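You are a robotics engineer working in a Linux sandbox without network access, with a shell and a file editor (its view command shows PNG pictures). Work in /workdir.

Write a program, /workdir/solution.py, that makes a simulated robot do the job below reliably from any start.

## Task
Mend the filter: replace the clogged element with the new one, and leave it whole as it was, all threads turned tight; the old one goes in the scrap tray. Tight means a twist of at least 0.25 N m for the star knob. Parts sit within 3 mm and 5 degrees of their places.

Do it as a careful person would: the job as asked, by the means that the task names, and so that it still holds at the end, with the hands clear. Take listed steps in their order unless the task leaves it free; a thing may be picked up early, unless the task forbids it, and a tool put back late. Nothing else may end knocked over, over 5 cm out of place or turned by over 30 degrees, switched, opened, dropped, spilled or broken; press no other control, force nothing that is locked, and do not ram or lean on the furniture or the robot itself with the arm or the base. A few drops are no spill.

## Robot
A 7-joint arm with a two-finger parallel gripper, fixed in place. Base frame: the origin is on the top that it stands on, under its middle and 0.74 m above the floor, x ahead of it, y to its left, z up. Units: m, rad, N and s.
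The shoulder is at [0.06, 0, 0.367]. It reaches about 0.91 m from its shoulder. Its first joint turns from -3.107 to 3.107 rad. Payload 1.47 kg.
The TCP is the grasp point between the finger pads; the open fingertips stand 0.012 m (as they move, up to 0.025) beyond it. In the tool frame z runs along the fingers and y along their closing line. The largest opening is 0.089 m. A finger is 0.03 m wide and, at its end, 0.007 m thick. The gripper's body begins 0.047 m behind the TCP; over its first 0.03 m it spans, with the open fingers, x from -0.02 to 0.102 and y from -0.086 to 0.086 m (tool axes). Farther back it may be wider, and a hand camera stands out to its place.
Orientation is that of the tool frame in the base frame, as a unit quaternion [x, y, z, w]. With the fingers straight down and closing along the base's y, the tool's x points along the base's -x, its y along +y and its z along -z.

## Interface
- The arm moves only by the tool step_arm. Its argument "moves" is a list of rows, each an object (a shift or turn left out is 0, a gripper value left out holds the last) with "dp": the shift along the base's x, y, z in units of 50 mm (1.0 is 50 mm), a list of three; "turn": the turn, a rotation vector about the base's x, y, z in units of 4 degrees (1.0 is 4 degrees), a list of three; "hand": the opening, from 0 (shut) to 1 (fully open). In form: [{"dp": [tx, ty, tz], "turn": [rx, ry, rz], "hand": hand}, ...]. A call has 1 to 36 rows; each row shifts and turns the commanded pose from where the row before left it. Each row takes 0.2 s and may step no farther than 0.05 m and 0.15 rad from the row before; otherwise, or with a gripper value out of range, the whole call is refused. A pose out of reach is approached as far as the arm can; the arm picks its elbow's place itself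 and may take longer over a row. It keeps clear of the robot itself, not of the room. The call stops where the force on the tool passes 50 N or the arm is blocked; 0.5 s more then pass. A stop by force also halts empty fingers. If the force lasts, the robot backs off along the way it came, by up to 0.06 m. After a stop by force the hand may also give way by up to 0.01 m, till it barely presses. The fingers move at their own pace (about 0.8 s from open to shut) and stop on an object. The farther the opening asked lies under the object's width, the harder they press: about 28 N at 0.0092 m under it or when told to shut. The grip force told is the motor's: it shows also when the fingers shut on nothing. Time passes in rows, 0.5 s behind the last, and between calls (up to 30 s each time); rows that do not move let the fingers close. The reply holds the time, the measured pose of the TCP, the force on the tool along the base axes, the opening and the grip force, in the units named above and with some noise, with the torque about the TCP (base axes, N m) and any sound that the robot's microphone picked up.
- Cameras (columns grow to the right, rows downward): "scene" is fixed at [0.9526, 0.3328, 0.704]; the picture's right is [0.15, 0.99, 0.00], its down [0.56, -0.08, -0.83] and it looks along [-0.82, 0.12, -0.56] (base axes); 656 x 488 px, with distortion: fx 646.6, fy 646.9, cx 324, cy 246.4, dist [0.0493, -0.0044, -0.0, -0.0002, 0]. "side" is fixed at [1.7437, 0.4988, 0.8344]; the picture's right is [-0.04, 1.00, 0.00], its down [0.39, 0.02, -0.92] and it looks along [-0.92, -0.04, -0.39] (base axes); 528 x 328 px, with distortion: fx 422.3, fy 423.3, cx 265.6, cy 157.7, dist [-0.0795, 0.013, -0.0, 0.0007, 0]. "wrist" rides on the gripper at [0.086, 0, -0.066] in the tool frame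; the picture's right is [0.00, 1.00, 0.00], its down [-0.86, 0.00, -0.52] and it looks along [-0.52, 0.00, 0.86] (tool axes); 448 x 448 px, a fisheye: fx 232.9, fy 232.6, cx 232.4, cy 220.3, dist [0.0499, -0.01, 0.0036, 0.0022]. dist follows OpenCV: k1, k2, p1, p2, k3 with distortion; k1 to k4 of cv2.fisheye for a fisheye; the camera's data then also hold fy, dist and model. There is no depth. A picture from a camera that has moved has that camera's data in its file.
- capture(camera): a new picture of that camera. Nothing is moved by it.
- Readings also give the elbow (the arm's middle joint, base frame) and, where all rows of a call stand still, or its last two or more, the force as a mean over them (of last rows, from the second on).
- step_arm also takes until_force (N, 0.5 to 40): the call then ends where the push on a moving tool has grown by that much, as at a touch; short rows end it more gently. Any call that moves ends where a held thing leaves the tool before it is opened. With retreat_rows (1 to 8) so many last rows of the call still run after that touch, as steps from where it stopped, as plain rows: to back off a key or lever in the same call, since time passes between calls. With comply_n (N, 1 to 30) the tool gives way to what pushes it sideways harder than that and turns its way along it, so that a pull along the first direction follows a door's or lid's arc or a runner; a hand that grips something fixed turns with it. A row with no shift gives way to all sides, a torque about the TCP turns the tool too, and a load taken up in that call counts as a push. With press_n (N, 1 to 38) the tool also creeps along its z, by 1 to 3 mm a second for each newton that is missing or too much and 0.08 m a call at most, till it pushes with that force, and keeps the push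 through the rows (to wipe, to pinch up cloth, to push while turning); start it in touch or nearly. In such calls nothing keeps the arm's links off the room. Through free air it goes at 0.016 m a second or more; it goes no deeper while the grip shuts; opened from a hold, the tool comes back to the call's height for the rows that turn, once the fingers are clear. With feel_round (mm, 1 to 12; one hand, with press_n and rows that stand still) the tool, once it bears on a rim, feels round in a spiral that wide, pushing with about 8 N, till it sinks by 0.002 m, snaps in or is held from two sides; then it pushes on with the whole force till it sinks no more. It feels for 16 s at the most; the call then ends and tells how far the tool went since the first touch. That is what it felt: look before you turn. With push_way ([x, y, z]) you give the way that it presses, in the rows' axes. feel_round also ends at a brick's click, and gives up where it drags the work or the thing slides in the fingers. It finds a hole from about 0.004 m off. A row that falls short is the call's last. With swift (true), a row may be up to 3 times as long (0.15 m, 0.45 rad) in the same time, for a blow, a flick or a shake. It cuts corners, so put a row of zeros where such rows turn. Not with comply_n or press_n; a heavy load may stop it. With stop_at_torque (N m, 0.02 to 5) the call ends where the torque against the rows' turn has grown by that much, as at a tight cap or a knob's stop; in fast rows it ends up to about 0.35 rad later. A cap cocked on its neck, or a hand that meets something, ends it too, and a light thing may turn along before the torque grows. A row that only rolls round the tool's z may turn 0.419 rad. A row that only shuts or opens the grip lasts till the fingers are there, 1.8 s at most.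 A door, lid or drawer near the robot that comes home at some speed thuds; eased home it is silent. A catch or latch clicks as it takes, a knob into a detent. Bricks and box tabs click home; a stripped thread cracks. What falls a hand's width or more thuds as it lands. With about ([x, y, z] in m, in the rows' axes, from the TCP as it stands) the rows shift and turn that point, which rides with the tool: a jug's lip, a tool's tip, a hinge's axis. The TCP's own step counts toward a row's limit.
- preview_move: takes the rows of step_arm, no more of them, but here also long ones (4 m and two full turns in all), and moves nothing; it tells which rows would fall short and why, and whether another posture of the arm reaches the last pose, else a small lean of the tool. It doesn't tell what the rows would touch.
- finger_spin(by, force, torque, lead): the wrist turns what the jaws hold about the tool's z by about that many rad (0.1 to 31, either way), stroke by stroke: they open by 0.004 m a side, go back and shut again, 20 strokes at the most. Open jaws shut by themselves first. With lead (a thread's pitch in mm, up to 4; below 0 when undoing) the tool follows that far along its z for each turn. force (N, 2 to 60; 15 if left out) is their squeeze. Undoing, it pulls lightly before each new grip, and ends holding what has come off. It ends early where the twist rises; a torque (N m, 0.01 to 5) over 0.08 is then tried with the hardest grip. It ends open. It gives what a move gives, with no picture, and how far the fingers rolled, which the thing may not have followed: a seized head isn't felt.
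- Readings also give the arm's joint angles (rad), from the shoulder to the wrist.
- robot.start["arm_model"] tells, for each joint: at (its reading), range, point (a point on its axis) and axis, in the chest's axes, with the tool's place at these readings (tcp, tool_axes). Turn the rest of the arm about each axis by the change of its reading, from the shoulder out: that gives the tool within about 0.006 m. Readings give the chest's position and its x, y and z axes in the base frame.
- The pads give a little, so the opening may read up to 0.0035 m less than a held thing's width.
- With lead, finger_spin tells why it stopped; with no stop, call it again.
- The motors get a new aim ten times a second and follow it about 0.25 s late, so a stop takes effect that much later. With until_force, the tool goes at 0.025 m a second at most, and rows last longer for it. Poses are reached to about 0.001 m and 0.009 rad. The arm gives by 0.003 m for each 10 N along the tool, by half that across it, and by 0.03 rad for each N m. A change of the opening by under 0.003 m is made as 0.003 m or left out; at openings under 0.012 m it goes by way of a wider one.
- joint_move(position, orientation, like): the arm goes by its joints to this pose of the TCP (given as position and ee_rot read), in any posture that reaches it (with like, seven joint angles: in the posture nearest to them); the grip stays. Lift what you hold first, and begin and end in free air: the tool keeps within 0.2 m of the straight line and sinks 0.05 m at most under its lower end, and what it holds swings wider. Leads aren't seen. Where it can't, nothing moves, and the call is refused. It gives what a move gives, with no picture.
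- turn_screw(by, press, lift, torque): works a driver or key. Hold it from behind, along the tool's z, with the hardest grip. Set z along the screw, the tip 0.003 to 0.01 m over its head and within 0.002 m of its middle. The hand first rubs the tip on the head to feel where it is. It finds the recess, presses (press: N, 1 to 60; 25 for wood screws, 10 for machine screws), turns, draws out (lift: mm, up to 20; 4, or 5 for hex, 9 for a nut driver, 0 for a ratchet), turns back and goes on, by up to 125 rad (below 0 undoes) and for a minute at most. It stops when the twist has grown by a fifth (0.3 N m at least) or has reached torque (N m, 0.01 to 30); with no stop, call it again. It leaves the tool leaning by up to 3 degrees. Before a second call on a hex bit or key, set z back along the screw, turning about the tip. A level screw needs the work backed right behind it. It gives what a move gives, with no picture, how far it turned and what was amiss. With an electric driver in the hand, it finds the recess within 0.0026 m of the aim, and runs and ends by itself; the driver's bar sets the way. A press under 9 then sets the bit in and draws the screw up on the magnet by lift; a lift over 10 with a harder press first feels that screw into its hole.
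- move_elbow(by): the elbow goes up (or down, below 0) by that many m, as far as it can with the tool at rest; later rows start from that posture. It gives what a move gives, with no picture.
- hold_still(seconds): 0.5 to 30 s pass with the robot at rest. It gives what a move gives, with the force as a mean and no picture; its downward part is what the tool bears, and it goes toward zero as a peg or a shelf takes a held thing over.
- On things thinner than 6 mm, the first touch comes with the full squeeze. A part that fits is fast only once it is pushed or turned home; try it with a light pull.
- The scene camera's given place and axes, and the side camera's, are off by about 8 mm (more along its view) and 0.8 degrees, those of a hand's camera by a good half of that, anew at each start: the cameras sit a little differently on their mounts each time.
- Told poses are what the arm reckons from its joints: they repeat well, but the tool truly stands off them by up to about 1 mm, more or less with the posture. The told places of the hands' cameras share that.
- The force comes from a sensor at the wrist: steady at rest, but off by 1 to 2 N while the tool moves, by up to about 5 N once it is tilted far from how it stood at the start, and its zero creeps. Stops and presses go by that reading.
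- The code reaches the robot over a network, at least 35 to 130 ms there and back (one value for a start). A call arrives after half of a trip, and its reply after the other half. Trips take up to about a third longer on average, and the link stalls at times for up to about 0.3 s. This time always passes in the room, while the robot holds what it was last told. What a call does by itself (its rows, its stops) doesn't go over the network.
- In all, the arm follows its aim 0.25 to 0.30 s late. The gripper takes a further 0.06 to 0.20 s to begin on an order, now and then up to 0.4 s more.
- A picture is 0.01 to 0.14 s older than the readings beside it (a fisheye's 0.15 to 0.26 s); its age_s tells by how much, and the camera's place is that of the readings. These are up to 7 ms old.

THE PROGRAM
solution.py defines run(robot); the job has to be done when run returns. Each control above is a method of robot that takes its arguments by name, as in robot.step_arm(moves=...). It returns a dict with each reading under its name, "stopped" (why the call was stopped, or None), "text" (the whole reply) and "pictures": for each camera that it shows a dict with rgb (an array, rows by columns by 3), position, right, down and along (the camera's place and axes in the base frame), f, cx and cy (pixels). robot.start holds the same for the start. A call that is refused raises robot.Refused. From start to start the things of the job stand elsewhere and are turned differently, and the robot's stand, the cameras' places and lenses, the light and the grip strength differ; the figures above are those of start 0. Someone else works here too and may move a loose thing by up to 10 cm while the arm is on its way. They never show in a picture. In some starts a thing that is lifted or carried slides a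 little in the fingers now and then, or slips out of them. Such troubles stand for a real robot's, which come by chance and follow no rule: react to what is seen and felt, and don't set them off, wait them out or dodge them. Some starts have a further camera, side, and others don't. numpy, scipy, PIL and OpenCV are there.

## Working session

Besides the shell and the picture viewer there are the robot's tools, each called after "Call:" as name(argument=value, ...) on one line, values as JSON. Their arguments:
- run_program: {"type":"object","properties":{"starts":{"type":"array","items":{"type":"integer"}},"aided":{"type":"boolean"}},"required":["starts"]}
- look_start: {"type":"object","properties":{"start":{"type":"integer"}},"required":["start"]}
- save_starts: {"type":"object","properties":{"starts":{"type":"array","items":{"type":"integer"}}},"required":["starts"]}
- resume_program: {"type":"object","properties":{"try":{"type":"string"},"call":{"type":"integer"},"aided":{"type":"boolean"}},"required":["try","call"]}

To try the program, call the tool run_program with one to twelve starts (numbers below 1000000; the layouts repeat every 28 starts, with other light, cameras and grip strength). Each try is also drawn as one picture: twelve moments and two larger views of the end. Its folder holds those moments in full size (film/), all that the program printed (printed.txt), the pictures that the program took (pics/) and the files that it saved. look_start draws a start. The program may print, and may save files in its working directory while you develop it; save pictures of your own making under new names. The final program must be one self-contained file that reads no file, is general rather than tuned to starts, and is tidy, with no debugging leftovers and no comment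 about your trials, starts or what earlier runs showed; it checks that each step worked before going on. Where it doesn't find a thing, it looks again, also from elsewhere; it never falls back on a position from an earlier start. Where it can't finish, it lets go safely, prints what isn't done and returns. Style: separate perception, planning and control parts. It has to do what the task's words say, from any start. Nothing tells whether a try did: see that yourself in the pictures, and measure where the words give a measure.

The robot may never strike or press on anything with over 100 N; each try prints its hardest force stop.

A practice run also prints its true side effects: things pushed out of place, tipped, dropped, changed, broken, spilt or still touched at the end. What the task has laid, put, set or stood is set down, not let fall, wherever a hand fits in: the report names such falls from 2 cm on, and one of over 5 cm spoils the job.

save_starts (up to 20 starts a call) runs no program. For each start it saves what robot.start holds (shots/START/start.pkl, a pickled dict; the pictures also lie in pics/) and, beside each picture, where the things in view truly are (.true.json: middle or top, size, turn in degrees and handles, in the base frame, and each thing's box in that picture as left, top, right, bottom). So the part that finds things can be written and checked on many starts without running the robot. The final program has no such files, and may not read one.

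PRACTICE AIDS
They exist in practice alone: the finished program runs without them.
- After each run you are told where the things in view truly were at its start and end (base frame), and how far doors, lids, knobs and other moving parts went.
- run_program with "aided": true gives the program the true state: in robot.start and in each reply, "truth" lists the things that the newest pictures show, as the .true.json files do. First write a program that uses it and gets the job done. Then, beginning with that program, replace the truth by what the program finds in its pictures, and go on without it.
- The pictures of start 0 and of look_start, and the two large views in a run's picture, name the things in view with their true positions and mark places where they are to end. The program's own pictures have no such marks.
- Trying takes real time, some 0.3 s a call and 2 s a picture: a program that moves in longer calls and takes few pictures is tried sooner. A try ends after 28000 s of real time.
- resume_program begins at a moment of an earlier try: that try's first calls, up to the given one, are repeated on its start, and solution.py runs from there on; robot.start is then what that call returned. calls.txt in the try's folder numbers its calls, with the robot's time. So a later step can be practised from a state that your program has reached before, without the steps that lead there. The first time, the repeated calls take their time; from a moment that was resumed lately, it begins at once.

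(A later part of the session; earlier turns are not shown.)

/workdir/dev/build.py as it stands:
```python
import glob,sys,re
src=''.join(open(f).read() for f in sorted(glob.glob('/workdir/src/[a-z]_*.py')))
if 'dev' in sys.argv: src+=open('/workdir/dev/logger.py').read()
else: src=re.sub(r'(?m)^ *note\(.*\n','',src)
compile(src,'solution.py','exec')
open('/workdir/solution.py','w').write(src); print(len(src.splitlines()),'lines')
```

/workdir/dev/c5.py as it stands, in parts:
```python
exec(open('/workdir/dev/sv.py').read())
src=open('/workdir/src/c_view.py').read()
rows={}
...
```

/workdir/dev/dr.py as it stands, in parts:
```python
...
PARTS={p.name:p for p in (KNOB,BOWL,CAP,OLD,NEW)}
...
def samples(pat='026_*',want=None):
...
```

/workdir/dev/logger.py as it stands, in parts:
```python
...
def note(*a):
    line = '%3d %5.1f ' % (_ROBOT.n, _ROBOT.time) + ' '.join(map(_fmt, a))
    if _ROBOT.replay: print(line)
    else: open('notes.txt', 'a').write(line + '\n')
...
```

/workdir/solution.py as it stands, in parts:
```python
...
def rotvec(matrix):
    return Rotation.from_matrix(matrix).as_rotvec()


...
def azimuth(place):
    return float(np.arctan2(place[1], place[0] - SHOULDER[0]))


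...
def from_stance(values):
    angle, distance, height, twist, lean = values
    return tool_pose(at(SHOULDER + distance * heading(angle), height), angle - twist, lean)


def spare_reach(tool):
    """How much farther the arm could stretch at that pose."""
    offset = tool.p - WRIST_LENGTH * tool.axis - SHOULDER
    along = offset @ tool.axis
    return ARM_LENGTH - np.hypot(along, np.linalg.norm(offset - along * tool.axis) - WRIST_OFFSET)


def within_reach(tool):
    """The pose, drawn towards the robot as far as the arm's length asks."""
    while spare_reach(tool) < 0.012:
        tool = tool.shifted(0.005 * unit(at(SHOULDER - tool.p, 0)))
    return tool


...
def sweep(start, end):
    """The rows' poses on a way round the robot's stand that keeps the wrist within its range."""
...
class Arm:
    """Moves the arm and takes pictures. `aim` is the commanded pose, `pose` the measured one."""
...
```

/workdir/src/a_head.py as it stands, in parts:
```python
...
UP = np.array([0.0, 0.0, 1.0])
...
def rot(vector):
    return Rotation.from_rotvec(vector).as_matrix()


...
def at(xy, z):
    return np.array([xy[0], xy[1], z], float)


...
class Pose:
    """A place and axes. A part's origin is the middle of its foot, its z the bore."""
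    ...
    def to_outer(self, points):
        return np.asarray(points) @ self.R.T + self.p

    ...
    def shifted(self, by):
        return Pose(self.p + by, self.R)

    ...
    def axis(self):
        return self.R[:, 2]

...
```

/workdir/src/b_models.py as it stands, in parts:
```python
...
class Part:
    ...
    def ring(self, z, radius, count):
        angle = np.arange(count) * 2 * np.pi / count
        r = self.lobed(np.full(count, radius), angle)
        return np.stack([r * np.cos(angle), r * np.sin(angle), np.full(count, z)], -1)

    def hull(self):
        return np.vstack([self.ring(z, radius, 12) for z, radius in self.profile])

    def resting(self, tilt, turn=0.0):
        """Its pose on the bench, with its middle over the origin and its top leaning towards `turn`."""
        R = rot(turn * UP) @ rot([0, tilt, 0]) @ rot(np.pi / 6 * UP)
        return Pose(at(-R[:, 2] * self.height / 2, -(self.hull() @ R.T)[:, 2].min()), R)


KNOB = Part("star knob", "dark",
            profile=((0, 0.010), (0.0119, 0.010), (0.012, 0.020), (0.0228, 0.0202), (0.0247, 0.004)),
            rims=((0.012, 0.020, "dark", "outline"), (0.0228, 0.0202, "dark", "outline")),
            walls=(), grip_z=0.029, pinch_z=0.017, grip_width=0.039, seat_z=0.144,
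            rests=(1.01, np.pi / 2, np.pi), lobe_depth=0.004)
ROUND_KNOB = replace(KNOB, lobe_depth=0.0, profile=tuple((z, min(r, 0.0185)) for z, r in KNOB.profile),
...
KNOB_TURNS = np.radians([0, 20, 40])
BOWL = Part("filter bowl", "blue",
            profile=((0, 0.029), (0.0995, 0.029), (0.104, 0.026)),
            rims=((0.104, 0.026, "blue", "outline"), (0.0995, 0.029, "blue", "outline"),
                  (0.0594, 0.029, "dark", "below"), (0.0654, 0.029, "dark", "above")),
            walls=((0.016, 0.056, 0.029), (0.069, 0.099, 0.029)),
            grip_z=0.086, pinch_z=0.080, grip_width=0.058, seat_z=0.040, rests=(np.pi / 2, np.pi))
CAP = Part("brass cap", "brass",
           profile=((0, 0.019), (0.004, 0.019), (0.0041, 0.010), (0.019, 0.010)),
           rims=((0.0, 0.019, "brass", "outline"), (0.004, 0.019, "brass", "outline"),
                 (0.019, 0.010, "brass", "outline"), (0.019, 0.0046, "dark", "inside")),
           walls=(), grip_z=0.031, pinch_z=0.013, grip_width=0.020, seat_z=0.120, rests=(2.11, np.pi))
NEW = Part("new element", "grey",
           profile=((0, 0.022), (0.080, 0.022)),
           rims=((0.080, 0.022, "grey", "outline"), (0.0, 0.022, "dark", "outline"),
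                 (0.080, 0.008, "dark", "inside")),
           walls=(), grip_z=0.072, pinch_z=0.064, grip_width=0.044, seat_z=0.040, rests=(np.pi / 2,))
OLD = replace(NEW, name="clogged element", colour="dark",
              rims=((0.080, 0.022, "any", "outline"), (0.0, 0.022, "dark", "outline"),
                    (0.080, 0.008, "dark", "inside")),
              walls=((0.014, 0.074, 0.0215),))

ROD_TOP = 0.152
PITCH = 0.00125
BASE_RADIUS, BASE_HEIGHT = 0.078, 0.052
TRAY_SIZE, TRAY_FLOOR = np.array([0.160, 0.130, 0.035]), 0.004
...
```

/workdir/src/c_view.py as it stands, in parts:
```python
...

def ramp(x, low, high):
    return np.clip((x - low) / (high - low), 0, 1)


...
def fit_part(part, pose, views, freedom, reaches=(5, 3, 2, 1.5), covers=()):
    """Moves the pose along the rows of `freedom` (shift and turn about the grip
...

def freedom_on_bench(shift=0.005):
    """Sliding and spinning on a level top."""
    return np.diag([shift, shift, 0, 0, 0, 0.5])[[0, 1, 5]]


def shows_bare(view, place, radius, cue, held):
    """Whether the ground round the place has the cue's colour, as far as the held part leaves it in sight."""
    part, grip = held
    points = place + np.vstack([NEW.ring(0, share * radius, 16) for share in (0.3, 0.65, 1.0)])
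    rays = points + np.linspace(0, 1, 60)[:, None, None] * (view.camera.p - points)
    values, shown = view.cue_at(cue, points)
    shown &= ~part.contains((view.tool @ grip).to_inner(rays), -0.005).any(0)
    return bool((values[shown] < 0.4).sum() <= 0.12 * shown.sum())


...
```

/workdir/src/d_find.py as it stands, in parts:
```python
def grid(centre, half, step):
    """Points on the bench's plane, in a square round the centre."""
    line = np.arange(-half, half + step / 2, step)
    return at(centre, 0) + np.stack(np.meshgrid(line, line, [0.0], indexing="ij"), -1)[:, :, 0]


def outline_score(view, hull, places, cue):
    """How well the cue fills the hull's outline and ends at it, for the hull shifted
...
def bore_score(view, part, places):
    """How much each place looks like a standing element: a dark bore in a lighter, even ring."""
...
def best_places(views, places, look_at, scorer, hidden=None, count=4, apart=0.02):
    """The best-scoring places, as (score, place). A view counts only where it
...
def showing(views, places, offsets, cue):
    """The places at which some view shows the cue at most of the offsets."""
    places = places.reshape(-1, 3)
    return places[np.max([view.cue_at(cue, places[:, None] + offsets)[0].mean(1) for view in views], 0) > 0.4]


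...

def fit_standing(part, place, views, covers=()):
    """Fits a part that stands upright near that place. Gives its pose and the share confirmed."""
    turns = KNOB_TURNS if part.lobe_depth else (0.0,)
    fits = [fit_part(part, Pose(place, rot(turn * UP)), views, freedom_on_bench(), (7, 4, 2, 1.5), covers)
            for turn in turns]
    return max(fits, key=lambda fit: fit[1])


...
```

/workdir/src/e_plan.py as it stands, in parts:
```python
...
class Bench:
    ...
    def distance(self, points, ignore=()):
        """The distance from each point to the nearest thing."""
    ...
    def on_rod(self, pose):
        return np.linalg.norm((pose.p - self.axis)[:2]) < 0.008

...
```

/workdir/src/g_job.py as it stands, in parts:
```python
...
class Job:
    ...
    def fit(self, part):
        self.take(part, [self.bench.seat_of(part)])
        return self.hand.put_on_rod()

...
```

View /workdir/v.png

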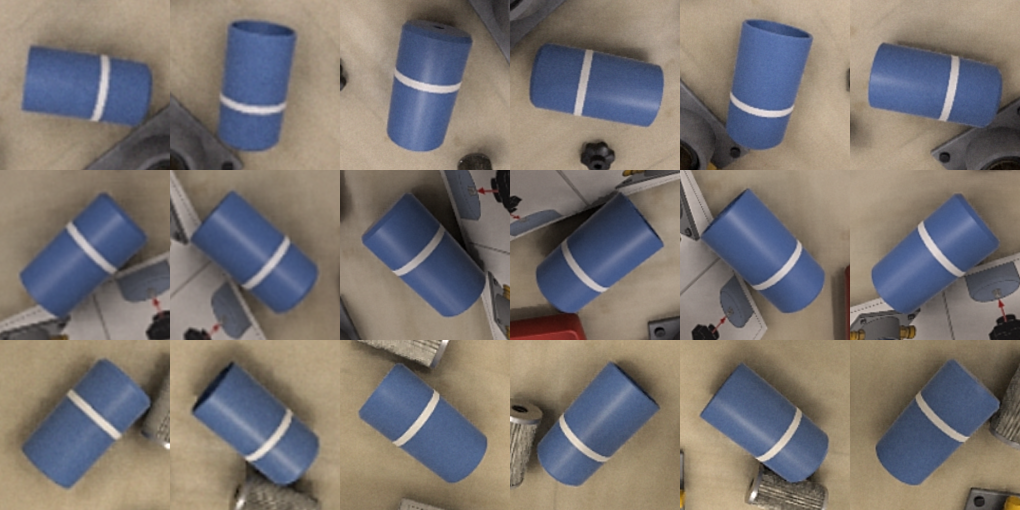

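```bash
cd /workdir && python3 - <<'E'
import re
p='src/b_models.py'; s=open(p).read()
s=s.replace("rests=(1.01, np.pi / 2, np.pi)","rests=(0.86, np.pi / 2, np.pi)")
s=s.replace('''ROD_TOP = 0.152''','''

def fallen_element(part):
    ends = tuple(rim for z in (0.0, 0.080) for rim in ((z, 0.022, "any", "outline"), (z, 0.008, "dark", "inside")))
    return replace(part, rims=ends, walls=((0.008, 0.074, 0.0215),))


FALLEN = {  # the parts with the further edges that show when they lie
    KNOB: replace(KNOB, rims=KNOB.rims + ((0.0, 0.010, "dark", "outline"), (0.0, 0.0035, "dark", "inside"))),
    BOWL: replace(BOWL, rims=BOWL.rims + ((0.0, 0.029, "blue", "outline"),)),
    CAP: CAP, NEW: fallen_element(NEW), OLD: fallen_element(OLD)}

ROD_TOP = 0.152''').replace("walls=((0.014, 0.074, 0.0215),))\n\n\n\n","walls=((0.014, 0.074, 0.0215),))\n\n\n")
open(p,'w').write(s)
p='src/d_find.py'; s=open(p).read()
i=s.index('def fit_standing')
s=s[:i]+'''def fit_turned(part, pose, views, freedom, reaches=(7, 4, 2, 1.5)):
    """Fits a part near that pose, from each turn of its lobes. Gives its pose and the share confirmed."""
    starts = [Pose(pose.p, pose.R @ rot(turn * UP)) for turn in (KNOB_TURNS if part.lobe_depth else (0.0,))]
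    return max((fit_part(part, start, views, freedom, reaches) for start in starts), key=lambda fit: fit[1])


def outline_places(part, pose, views, places, hidden, count):
    """The best places, as (score, place), by which to shift the pose so that the part's colour fills it."""
    def scorer(view, places):
        return outline_score(view, pose.to_outer(part.hull()), places, part.colour)
    return best_places(views, places, pose.to_outer(part.height * UP) * UP + 0.01 * UP, scorer, hidden, count)


def standing_fits(part, views, centre, half, hidden, floor=0.0):
    """Fits, as (pose, share confirmed), of the part standing upright in that square."""
    if part in (NEW, OLD):
        places = showing(views, grid(centre, half, 0.002) + floor * UP, [part.height * UP], "dark")
        places = best_places(views, places, part.height * UP, lambda v, p: bore_score(v, part, p), hidden)
    else:
        places = showing(views, grid(centre, half, 0.003) + floor * UP,
                         part.ring(0.8 * part.height, 0.4 * part.radius, 5), part.colour)
        places = outline_places(part, Pose(np.zeros(3)), views, places, hidden, 4)
    return [fit_turned(part, Pose(place), views, ON_BENCH) for _, place in places + [(0, at(centre, floor))]]


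def fallen_fits(part, views, centre, half, hidden):
    """Fits of the part lying in that square, on the bench or against something."""
    places = showing(views, grid(centre, half, 0.15 * part.radius), part.ring(part.radius, 0.4 * part.radius, 5), part.colour)
    fits = []
    for tilt in part.rests:
        found = []
        for turn in np.arange(1 if tilt == np.pi else 8 if tilt == np.pi / 2 else 16) * np.pi / 8:
            pose = part.resting(tilt, turn)
            found += [(score, turn, place) for score, place in outline_places(part, pose, views, places, hidden, 2)]
        for _, turn, place in sorted(found, key=lambda item: -item[0])[:3]:
            for way in (0, np.pi) if tilt == np.pi / 2 else (0,):
                fits.append(fit_turned(FALLEN[part], part.resting(tilt, turn + way).shifted(place), views, TUMBLED))
    return fits


def rod_fits(part, views, axis):
    """Fits of the part on the rod, at its seat or caught above it."""
    heights = np.linspace(part.seat_z, ROD_TOP, 1 + int((ROD_TOP - part.seat_z) / 0.007))
    return [fit_turned(part, Pose(at(axis, height)), views, ON_ROD) for height in heights]


def best_fit(fits, least):
    pose, share = max(fits, key=lambda fit: fit[1], default=(None, 0))
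    return pose if share > least else None
'''
open(p,'w').write(s)
p='src/c_view.py'; s=open(p).read()
i=s.index('def freedom_on_bench'); j=s.index('def shows_bare')
s=s[:i]+s[j:]
s=s.replace('''def ramp(x''','''# How far a fit may move a part: rows of shift (m) and turn (rad), each of its likely size.
ON_BENCH = np.diag([0.005, 0.005, 0, 0, 0, 0.5])[[0, 1, 5]]
ON_ROD = np.diag([0.0005, 0.0005, 0.005, 0.01, 0.01, 0.5])
TUMBLED = np.diag([0.005, 0.005, 0.0005, 0.03, 0.03, 0.3])


def ramp(x''')
open(p,'w').write(s)
E
cat > dev/c6.py <<'E'
exec(open('/workdir/dev/dr.py').read())
want=[p for p in PARTS.values() if any(w in p.name for w in sys.argv[2:])]
for s in samples(sys.argv[1],want):
    t=s['t']; part=s['part']; b=s['bench']; out=[s['name'],part.name[:5],'T%d'%t['tilt']]
    for key,c,half in (('high',s['near'],0.3),('low',np.array(t['centre'])+[.004,-.003,0],0.03)):
        t0=time.time(); V=s[key]
        F=standing_fits(part,V,c,half,b.hidden)+fallen_fits(part,V,c,half,b.hidden)
        if key=='high': F+=rod_fits(part,V,b.axis)
        F.sort(key=lambda f:-f[1]); p0=F[0][0]
        def mid(p): return p.to_outer(part.height/2*UP)
        rival=next((f for f in F if np.linalg.norm(mid(f[0])-mid(p0))>0.02 or (f[0].axis@p0.axis<0.9 and (part not in(NEW,OLD) or abs(f[0].axis@p0.axis)<0.9))),None)
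        out+=['|','%.2f t%d h%d'%(F[0][1],np.degrees(p0.tilt),np.degrees(np.arctan2(*p0.axis[1::-1]))),((mid(p0)-t['centre'])*1e3).round().astype(int),rival and '(%.2f t%d d%d)'%(rival[1],np.degrees(rival[0].tilt),1e3*np.linalg.norm(mid(rival[0])-mid(p0))),'%.0fs'%(time.time()-t0)]
    print(*out)
E
(OMP_NUM_THREADS=1 python3 dev/c6.py '026*' knob cap > /tmp/a.txt 2>&1 &  OMP_NUM_THREADS=1 python3 dev/c6.py '026*' bowl element > /tmp/b.txt 2>&1; wait); sort -k2,2 -s /tmp/a.txt /tmp/b.txt
```

```text
130 brass T0 | 0.98 t0 h0 [ 0 -1 -1] (0.96 t167 d14) 3s | 0.94 t179 h-105 [  0   0 -16] (0.90 t0 d15) 1s
131 brass T0 | 0.95 t0 h0 [-1 -2 -1] (0.93 t171 d15) 2s | 0.84 t168 h-22 [  1  -2 -16] (0.80 t0 d15) 1s
132 brass T0 | 1.00 t175 h-86 [ -1   1 -15] (0.97 t0 d14) 3s | 0.93 t0 h0 [-1  1 -1] (0.93 t179 d15) 1s
133 brass T0 | 0.94 t0 h0 [ 2  1 -1] (0.93 t167 d14) 2s | 0.88 t177 h-66 [  2   2 -16] (0.86 t0 d15) 1s
134 brass T0 | 0.98 t163 h40 [  1  -1 -18] (0.93 t0 d17) 3s | 0.80 t179 h-121 [  0  -1 -17] (0.79 t0 d16) 1s
135 brass T0 | 0.96 t167 h162 [ -1   0 -13] (0.94 t0 d12) 2s | 0.85 t0 h0 [-1  0 -1] (0.79 t179 d15) 1s
136 brass T0 | 0.99 t179 h-6 [ -1  -1 -15] (0.99 t0 d14) 2s | 0.96 t0 h0 [-1 -1 -1] (0.95 t176 d15) 1s
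137 brass T0 | 0.86 t0 h0 [ 0 -1 -1] (0.84 t162 d16) 2s | 0.84 t0 h0 [ 1  0 -1] (0.82 t178 d15) 1s
138 brass T0 | 0.98 t171 h142 [  0   1 -13] (0.91 t0 d12) 2s | 0.79 t0 h0 [ 0  1 -1] (0.74 t179 d15) 1s
139 brass T0 | 0.94 t173 h24 [  2  -2 -13] (0.77 t0 d12) 2s | 0.89 t0 h0 [ 1 -1 -1] (0.88 t167 d14) 1s
130 clogg T0 | 0.93 t0 h0 [0 0 0] (0.92 t0 d122) 4s | 0.86 t0 h0 [0 0 0] (0.25 t92 d18) 1s
131 clogg T90 | 0.95 t0 h0 [ -86 -132   18] (0.72 t89 d158) 4s | 0.74 t89 h88 [ 0 -1  0] (0.15 t0 d19) 1s
132 clogg T0 | 0.98 t0 h0 [-1  1  0] (0.87 t0 d114) 4s | 0.98 t0 h0 [-1  1  0] (0.15 t88 d20) 1s
133 clogg T0 | 0.96 t0 h0 [2 2 0] (0.33 t5 d173) 3s | 0.90 t0 h0 [2 2 0] (0.12 t95 d18) 1s
134 clogg T90 | 0.78 t90 h119 [ 0 -2 -1] (0.36 t8 d169) 3s | 0.92 t89 h-61 [ 0 -2  0] (0.16 t0 d18) 1s
135 clogg T90 | 0.90 t0 h0 [ 200 -146   18] (0.66 t86 d249) 4s | 0.91 t89 h46 [-1  0  0] (0.19 t0 d18) 1s
136 clogg T0 | 0.96 t0 h0 [-1  0  0] (0.92 t0 d284) 3s | 0.86 t0 h0 [-1  0  0] (0.19 t95 d23) 1s
137 clogg T90 | 0.93 t0 h0 [-109 -223   18] (0.62 t91 d249) 4s | 0.93 t89 h10 [0 0 0] (0.25 t97 d1) 1s
138 clogg T0 | 0.89 t0 h0 [-28  43   0] (0.86 t0 d51) 3s | 0.87 t0 h0 [1 1 0] (0.31 t91 d25) 1s
139 clogg T0 | 0.80 t0 h0 [1 0 0] (0.36 t7 d143) 3s | 0.87 t0 h0 [0 0 0] (0.15 t87 d16) 1s
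130 filte T90 | 0.92 t90 h85 [0 0 2] (0.59 t89 d1) 4s | 0.90 t90 h85 [0 0 0] (0.47 t88 d1) 2s
131 filte T90 | 0.86 t91 h120 [ 0 -1  0] (0.56 t90 d1) 5s | 0.83 t90 h120 [ 0 -1  0] (0.45 t88 d2) 2s
132 filte T90 | 0.91 t90 h-159 [-1  1  1] (0.57 t88 d1) 4s | 0.90 t89 h-159 [-2  1  0] (0.50 t89 d1) 2s
133 filte T90 | 0.92 t90 h-140 [2 1 0] (0.55 t89 d0) 4s | 0.70 t90 h-140 [1 1 0] (0.39 t89 d1) 2s
134 filte T90 | 0.95 t90 h-120 [ 0 -2 -1] (0.59 t89 d1) 4s | 0.85 t90 h-120 [ 0 -2 -1] (0.45 t87 d1) 2s
135 filte T90 | 0.91 t90 h-76 [-1  0  1] (0.56 t87 d1) 4s | 0.94 t90 h-76 [-1  0  0] (0.49 t87 d1) 2s
136 filte T90 | 0.95 t90 h117 [-1  0  1] (0.58 t89 d1) 3s | 0.89 t90 h117 [-1  0  0] (0.47 t87 d1) 2s
137 filte T90 | 0.91 t91 h172 [ 1  1 -2] (0.57 t88 d0) 4s | 0.85 t90 h172 [1 1 0] (0.47 t89 d1) 2s
138 filte T90 | 0.91 t90 h-144 [0 0 0] (0.55 t89 d1) 3s | 0.88 t90 h-144 [0 0 1] (0.48 t89 d1) 1s
139 filte T90 | 0.84 t89 h-71 [ 1 -1  1] (0.51 t85 d2) 3s | 0.85 t90 h-71 [ 1 -1  0] (0.45 t88 d1) 1s
130 new e T0 | 0.88 t0 h0 [1 0 0] (0.45 t79 d321) 9s | 0.80 t0 h0 [1 0 0] (0.23 t101 d19) 1s
131 new e T0 | 0.91 t0 h0 [ 0 -1  0] (0.50 t58 d318) 10s | 0.89 t0 h0 [ 0 -1  0] (0.21 t96 d21) 1s
132 new e T0 | 0.95 t0 h0 [-1  0  0] (0.42 t85 d352) 9s | 0.82 t0 h0 [-1  0  0] (0.11 t97 d19) 1s
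133 new e T90 | 0.74 t89 h-9 [2 1 0] (0.33 t6 d215) 10s | 0.85 t89 h-9 [1 1 0] (0.08 t0 d18) 1s
134 new e T90 | 0.54 t88 h78 [  0  -2 -15] (0.53 t90 d220) 7s | 0.58 t90 h-104 [-1 -1  0] (0.30 t81 d3) 1s
135 new e T0 | 0.93 t0 h0 [0 0 0] (0.46 t85 d347) 9s | 0.89 t0 h0 [0 0 0] (0.17 t82 d20) 1s
136 new e T0 | 0.94 t0 h0 [-1  0  0] (0.43 t65 d267) 8s | 0.89 t0 h0 [-1  0  0] (0.21 t77 d20) 1s
137 new e T0 | 0.90 t0 h0 [0 0 0] (0.50 t97 d357) 7s | 0.88 t0 h0 [1 0 0] (0.14 t95 d21) 1s
138 new e T0 | 0.96 t0 h0 [0 0 0] (0.39 t5 d192) 8s | 0.90 t0 h0 [0 1 0] (0.23 t95 d21) 1s
139 new e T90 | 0.68 t90 h10 [0 0 3] (0.39 t89 d9) 7s | 0.76 t89 h-169 [1 0 1] (0.31 t96 d12) 1s
130 star  T180 | 0.98 t16 h-100 [ 1  1 -6] (0.97 t11 d2) 9s | 0.76 t5 h-146 [ 1  0 -9] (0.73 t178 d10) 5s
131 star  T180 | 0.94 t20 h38 [-2 -3 -7] (0.92 t25 d2) 7s | 0.72 t5 h44 [-1 -1 -9] (0.72 t178 d10) 5s
132 star  T180 | 0.98 t19 h-4 [-3  0 -8] (0.96 t13 d2) 12s | 0.80 t178 h40 [-1  0  2] (0.78 t8 d10) 5s
133 star  T180 | 0.88 t22 h156 [ 3 -1 -8] (0.87 t178 d11) 6s | 0.80 t16 h32 [ 0  0 -7] (0.75 t179 d9) 3s
134 star  T180 | 0.95 t10 h-15 [ -1  -1 -10] (0.94 t30 d3) 7s | 0.71 t178 h22 [ 0 -1  1] (0.60 t20 d8) 4s
135 star  T180 | 0.95 t23 h-79 [-1  1 -8] (0.94 t13 d3) 10s | 0.81 t178 h155 [ 0 -1  1] (0.73 t10 d10) 4s
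136 star  T180 | 0.96 t22 h64 [-2 -2 -6] (0.96 t10 d3) 8s | 0.84 t4 h-9 [-1 -1 -9] (0.78 t177 d10) 4s
137 star  T49 | 0.99 t46 h76 [ 0  0 -2] (0.63 t0 d3) 8s | 0.90 t48 h76 [ 1 -1  0] (0.42 t0 d4) 4s
138 star  T49 | 0.92 t51 h49 [0 0 1] (0.65 t25 d5) 6s | 0.85 t49 h49 [0 0 1] (0.41 t0 d4) 4s
139 star  T180 | 0.98 t9 h-164 [ 2  0 -6] (0.89 t178 d10) 6s | 0.83 t4 h-121 [ 1  0 -9] (0.76 t178 d10) 4s
```

```bash
cd /workdir && python3 - <<'E'
p='src/d_find.py'; s=open(p).read()
s=s.replace('''                fits.append(fit_turned(FALLEN[part], part.resting(tilt, turn + way).shifted(place), views, TUMBLED))
    return fits
''','''                pose = part.resting(tilt, turn + way).shifted(place)
                fits.append(fit_turned(FALLEN[part], pose, views, np.vstack([ON_BENCH, [0, 0, 0, *0.3 * pose.axis]])))
    return fits
''').replace("lying in that square, on the bench or against something.","lying on the bench in that square.")
s=s.replace('''def best_fit(''','''def propped_fits(part, views, fits, bench):
    """The best of the fits, let free to rise and lean, where something there could prop the part up."""
    starts = [pose for pose, _ in sorted(fits, key=lambda fit: -fit[1])[:4]]
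    for pose, share in (fit_part(FALLEN[part], pose, views, TUMBLED, (10, 7, 4, 2, 1.5)) for pose in starts):
        hull = pose.to_outer(part.hull())
        if hull[:, 2].min() > -0.002 and bench.distance(hull, ignore=[part]).min() < 0.002:
            yield pose, share - 0.12


def locate(part, views, centre, half, bench):
    """The likely poses of the part in that square, whichever way it stands or lies, best first and with their shares."""
    def free(fit):
        middles = [pose.to_outer(other.height / 2 * UP) for other, pose in bench.parts.items()
                   if other is not part and not bench.on_rod(pose)]
        return all(np.linalg.norm(fit[0].to_outer(part.height / 2 * UP) - middle) > 0.02 for middle in middles)

    fits = standing_fits(part, views, centre, half, bench.hidden) + fallen_fits(part, views, centre, half, bench.hidden)
    fits = list(filter(free, fits))
    fits += propped_fits(part, views, fits, bench)
    if np.abs(bench.axis - centre)[:2].max() < half:
        fits += rod_fits(part, views, bench.axis)
    return sorted(fits, key=lambda fit: -fit[1])


def best_fit(''')
open(p,'w').write(s)
p='dev/c6.py'; s=open(p).read()
s=s.replace('''F=standing_fits(part,V,c,half,b.hidden)+fallen_fits(part,V,c,half,b.hidden)
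        if key=='high': F+=rod_fits(part,V,b.axis)
        F.sort(key=lambda f:-f[1]); p0''','''b.parts={q:Pose(np.array(s['T'][TN[q.name]]['centre'])-q.height/2*UP) for q in PARTS.values() if TN[q.name] in s['T']}
        F=locate(part,V,c,half,b); p0''')
open(p,'w').write(s)
E
(OMP_NUM_THREADS=1 python3 dev/c6.py '026*' knob cap > /tmp/a.txt 2>&1 &  OMP_NUM_THREADS=1 python3 dev/c6.py '026*' clog new > /tmp/b.txt 2>&1; wait); sort -k2,2 -s /tmp/a.txt /tmp/b.txt
```

```text
130 brass T0 | 0.98 t0 h0 [ 0 -1 -1] (0.39 t179 d1) 2s | 0.90 t0 h0 [ 0  0 -1] (0.32 t124 d4) 1s
131 brass T0 | 0.95 t0 h0 [-1 -2 -1] (0.50 t121 d4) 2s | 0.80 t0 h0 [ 0 -1 -1] (0.33 t121 d4) 1s
132 brass T0 | 0.97 t0 h0 [-1  1 -1] (0.39 t180 d0) 3s | 0.93 t0 h0 [-1  1 -1] (0.34 t121 d4) 1s
133 brass T0 | 0.94 t0 h0 [ 2  1 -1] (0.48 t121 d4) 2s | 0.86 t0 h0 [ 1  2 -1] (0.30 t122 d4) 1s
134 brass T0 | 0.93 t0 h0 [-1 -2 -1] (0.44 t121 d4) 3s | 0.79 t0 h0 [ 0 -1 -1] (0.31 t120 d4) 1s
135 brass T0 | 0.94 t0 h0 [ 0 -1 -1] (0.45 t179 d0) 2s | 0.85 t0 h0 [-1  0 -1] (0.35 t124 d4) 1s
136 brass T0 | 0.99 t0 h0 [-1 -1 -1] (0.41 t120 d6) 2s | 0.96 t0 h0 [-1 -1 -1] (0.39 t128 d4) 2s
137 brass T0 | 0.86 t0 h0 [ 0 -1 -1] (0.38 t179 d2) 3s | 0.84 t0 h0 [ 1  0 -1] (0.30 t122 d4) 1s
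138 brass T0 | 0.91 t0 h0 [ 0  1 -1] (0.46 t179 d0) 2s | 0.79 t0 h0 [ 0  1 -1] (0.30 t120 d4) 1s
139 brass T0 | 0.77 t0 h0 [ 2 -1 -1] (0.51 t179 d4) 2s | 0.89 t0 h0 [ 1 -1 -1] (0.35 t116 d4) 1s
130 clogg T0 | 0.93 t0 h0 [0 0 0] (0.41 t8 d260) 3s | 0.86 t0 h0 [0 0 0] (0.23 t90 d20) 1s
131 clogg T90 | 0.75 t89 h-91 [ 0 -1  0] (0.33 t11 d156) 3s | 0.75 t89 h88 [ 0 -1  0] (0.15 t0 d19) 1s
132 clogg T0 | 0.98 t0 h0 [-1  1  0] (0.36 t17 d308) 4s | 0.98 t0 h0 [-1  1  0] (0.15 t89 d20) 1s
133 clogg T0 | 0.96 t0 h0 [2 2 0] (0.33 t5 d173) 3s | 0.90 t0 h0 [2 2 0] (0.10 t90 d22) 1s
134 clogg T90 | 0.78 t89 h-61 [ 0 -2  0] (0.36 t8 d168) 3s | 0.92 t89 h119 [ 0 -2  0] (0.16 t0 d18) 1s
135 clogg T90 | 0.75 t89 h46 [-1  0  0] (0.36 t5 d165) 4s | 0.91 t90 h46 [-1  0  0] (0.19 t0 d18) 1s
136 clogg T0 | 0.96 t0 h0 [-1  0  0] (0.40 t7 d150) 3s | 0.86 t0 h0 [-1  0  0] (0.22 t89 d26) 1s
137 clogg T90 | 0.66 t88 h-167 [0 0 0] (0.30 t8 d137) 4s | 0.90 t89 h10 [0 0 0] (0.16 t90 d2) 1s
138 clogg T0 | 0.86 t0 h0 [1 1 0] (0.28 t7 d120) 4s | 0.87 t0 h0 [1 1 0] (0.24 t91 d27) 1s
139 clogg T0 | 0.80 t0 h0 [1 0 0] (0.36 t7 d143) 3s | 0.87 t0 h0 [0 0 0] (0.18 t90 d19) 1s
130 new e T0 | 0.88 t0 h0 [1 0 0] (0.46 t90 d331) 8s | 0.80 t0 h0 [1 0 0] (0.22 t88 d21) 1s
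131 new e T0 | 0.91 t0 h0 [ 0 -1  0] (0.28 t5 d176) 9s | 0.89 t0 h0 [ 0 -1  0] (0.15 t89 d24) 1s
132 new e T0 | 0.95 t0 h0 [-1  0  0] (0.40 t89 d353) 7s | 0.82 t0 h0 [-1  0  0] (0.10 t90 d26) 1s
133 new e T90 | 0.74 t89 h-9 [2 1 0] (0.33 t6 d215) 9s | 0.83 t89 h170 [1 1 0] (0.08 t0 d18) 1s
134 new e T90 | 0.73 t88 h-100 [ 0 -1  0] (0.51 t89 d221) 7s | 0.75 t88 h-101 [ 0 -1 -1] (0.29 t92 d5) 1s
135 new e T0 | 0.93 t0 h0 [0 0 0] (0.46 t89 d354) 9s | 0.89 t0 h0 [0 0 0] (0.21 t86 d22) 1s
136 new e T0 | 0.94 t0 h0 [-1  0  0] (0.31 t8 d185) 8s | 0.89 t0 h0 [-1  0  0] (0.19 t83 d23) 1s
137 new e T0 | 0.90 t0 h0 [0 0 0] (0.43 t90 d348) 8s | 0.88 t0 h0 [1 0 0] (0.13 t92 d22) 1s
138 new e T0 | 0.96 t0 h0 [0 0 0] (0.39 t5 d192) 9s | 0.90 t0 h0 [0 1 0] (0.18 t88 d23) 1s
139 new e T90 | 0.66 t91 h11 [0 0 1] (0.34 t87 d2) 8s | 0.79 t89 h10 [1 0 0] (0.19 t88 d8) 1s
130 star  T180 | 0.84 t180 h11 [ 1 -1  0] (0.60 t49 d3) 8s | 0.65 t180 h-3 [1 0 0] (0.41 t53 d3) 4s
131 star  T180 | 0.83 t179 h-12 [-1 -1  0] (0.60 t49 d3) 6s | 0.64 t179 h2 [-1 -1  0] (0.42 t53 d3) 4s
132 star  T180 | 0.93 t180 h-14 [-1  0  0] (0.58 t49 d3) 9s | 0.67 t179 h16 [-1  0  0] (0.42 t49 d3) 4s
133 star  T180 | 0.86 t180 h-2 [2 1 0] (0.65 t50 d3) 5s | 0.62 t179 h155 [2 1 3] (0.49 t49 d2) 3s
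134 star  T180 | 0.83 t180 h-18 [ 0 -1  0] (0.51 t49 d3) 6s | 0.70 t180 h12 [ 0 -1  0] (0.40 t49 d3) 4s
135 star  T180 | 0.90 t180 h1 [ 0 -1  0] (0.62 t49 d4) 9s | 0.73 t179 h1 [0 0 0] (0.39 t52 d3) 4s
136 star  T180 | 0.84 t179 h13 [ 0 -1  0] (0.63 t49 d3) 7s | 0.71 t180 h13 [ 0 -1  0] (0.36 t89 d5) 4s
137 star  T49 | 0.94 t50 h76 [0 0 1] (0.63 t0 d5) 8s | 0.89 t48 h76 [ 1 -1  1] (0.42 t0 d4) 4s
138 star  T49 | 0.93 t48 h49 [0 0 1] (0.58 t0 d4) 6s | 0.82 t49 h48 [0 0 1] (0.41 t0 d4) 4s
139 star  T180 | 0.83 t180 h10 [0 0 0] (0.60 t0 d1) 6s | 0.71 t179 h-4 [1 0 0] (0.41 t52 d3) 4s
```

```bash
cd /workdir
cat > dev/exp_prev.py <<'E'

def _run(robot):
    arm = Arm(robot); shown = 0
    az = azimuth(arm.aim.p)
    for r in (0.33, 0.45, 0.6, 0.72):
        for lean in (-35, 60):
            out = []
            for twist in range(-150, 151, 30):
                low = from_stance([az, r, 0.03, np.radians(twist), np.radians(lean)])
                if min(spare_reach(low), spare_reach(low.shifted(0.1 * UP))) < 0.012: out.append('-'); continue
                high = low.shifted(0.15 * UP)
                P = sweep(arm.aim, within_reach(high)); P = P[::-1][::2][::-1] + [low.shifted(0.07 * UP), low]
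                path = [arm.aim] + P
                rows = [{"dp": ((b.p - a.p) / 0.05).tolist(), "turn": (np.degrees(rotvec(b.R @ a.R.T)) / 4).tolist()} for a, b in zip(path, path[1:])]
                rep = robot.preview_move(moves=rows)
                note(r, lean, twist, len(rows), *[rep['text'][i:i + 100] for i in range(0, 400, 100)])
                if shown < 1: print(rep); shown += 1
E
python3 dev/build.py dev && cat dev/exp_prev.py >> solution.py
```

```text
1400 lines
```

Call:
run_program(starts=[0], aided=true)

```text
start 0: the program ran to its end; ended at 10 s after 68 calls; force stops 0; side effects: none; picture: runs/027_start0/film.png
truly, at the start (base frame, m): new element middle [0.394, 0.638, 0.04], turned 67.0 degrees; filter bowl middle [0.297, 0.552, 0.092], turned 45.0 degrees; star knob middle [0.297, 0.552, 0.156], turned 45.0 degrees; scrap tray top [0.127, 0.41, 0.004], turned 45.0 degrees
truly, at the end (base frame, m): new element middle [0.394, 0.638, 0.04], turned 67.0 degrees; filter bowl middle [0.297, 0.552, 0.092], turned 45.0 degrees; star knob middle [0.297, 0.552, 0.156], turned 45.0 degrees; scrap tray top [0.127, 0.41, 0.004], turned 45.0 degrees
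{'stopped': None, 'text': 'every row is in reach', 'every row is in reach': '', 'truth': [{'name': 'new element', 'centre': [0.394, 0.638, 0.04], 'size': [0.044, 0.044, 0.08], 'yaw': 67.0, 'tilt': 0, 'foot_top_z': [0.0, 0.08]}, {'name': 'filter bowl', 'centre': [0.297, 0.552, 0.092], 'size': [0.058, 0.058, 0.104], 'yaw': 45.0, 'tilt': 0, 'foot_top_z': [0.04, 0.144]}, {'name': 'star knob', 'centre': [0.297, 0.552, 0.156], 'size': [0.04, 0.04, 0.024], 'yaw': 45.0, 'tilt': 0, 'foot_top_z': [0.144, 0.169]}, {'name': 'scrap tray', 'top': [0.127, 0.41, 0.004], 'size': [0.154, 0.124], 'yaw': 45.0}], 'pictures': {}}
```

```bash
cd /workdir && cut -c11-200 runs/027_start0/notes.txt | awk '{k=$0; sub(/^[^ ]+ [^ ]+ [^ ]+ [^ ]+ /,"",k); if (k==p) printf "%s/%s/%s ", $1,$2,$3; else printf "\n%s\n", $0; p=k}' | head -70
```

```text
0.330 -35 -150 5 every row is in reach   
0.330/-35/-120 0.330/-35/-90 0.330/-35/-60 0.330/-35/-30 0.330/-35/0 0.330/-35/30 0.330/-35/60 0.330/-35/90 0.330/-35/120 0.330/-35/150 0.330/60/-150 0.330/60/-120 0.330/60/-90 0.330/60/-60 0.330/60/-30 
0.330 60 0 16 would fall short: row 15, 16 (row 15: joint 5, 7 at its end (1 is at the shoulder); short by 0.072 m  and 0.035 rad; no clear posture reaches the last pose from here; it does w

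0.330 60 30 18 every row is in reach   
0.330/60/60 0.330/60/90 0.330/60/120 0.330/60/150 0.450/-35/-150 0.450/-35/-120 0.450/-35/-90 0.450/-35/-60 0.450/-35/-30 0.450/-35/0 0.450/-35/30 0.450/-35/60 0.450/-35/90 0.450/-35/120 0.450/-35/150 0.450/60/-150 0.450/60/-120 0.450/60/-90 0.450/60/-60 0.450/60/-30 0.450/60/0 0.450/60/30 0.450/60/60 0.450/60/90 0.450/60/120 0.450/60/150 0.600/-35/-150 0.600/-35/-120 0.600/-35/-90 0.600/-35/-60 0.600/-35/60 0.600/-35/90 0.600/-35/120 0.600/-35/150 0.600/60/-90 0.600/60/-60 0.600/60/-30 0.600/60/0 0.600/60/30 0.600/60/60 0.600/60/90 0.720/-35/-150 0.720/-35/-120 
0.720 -35 120 22 would fall short: row 14, 15, 16 (row 14: the arm is stretched; short by 0.015 m and 0.175 rad; anot her posture of the arm reaches the last pose)  

0.720 -35 150 24 every row is in reach   
0.720/60/-60 0.720/60/-30 0.720/60/0 0.720/60/30 0.720/60/60 
```

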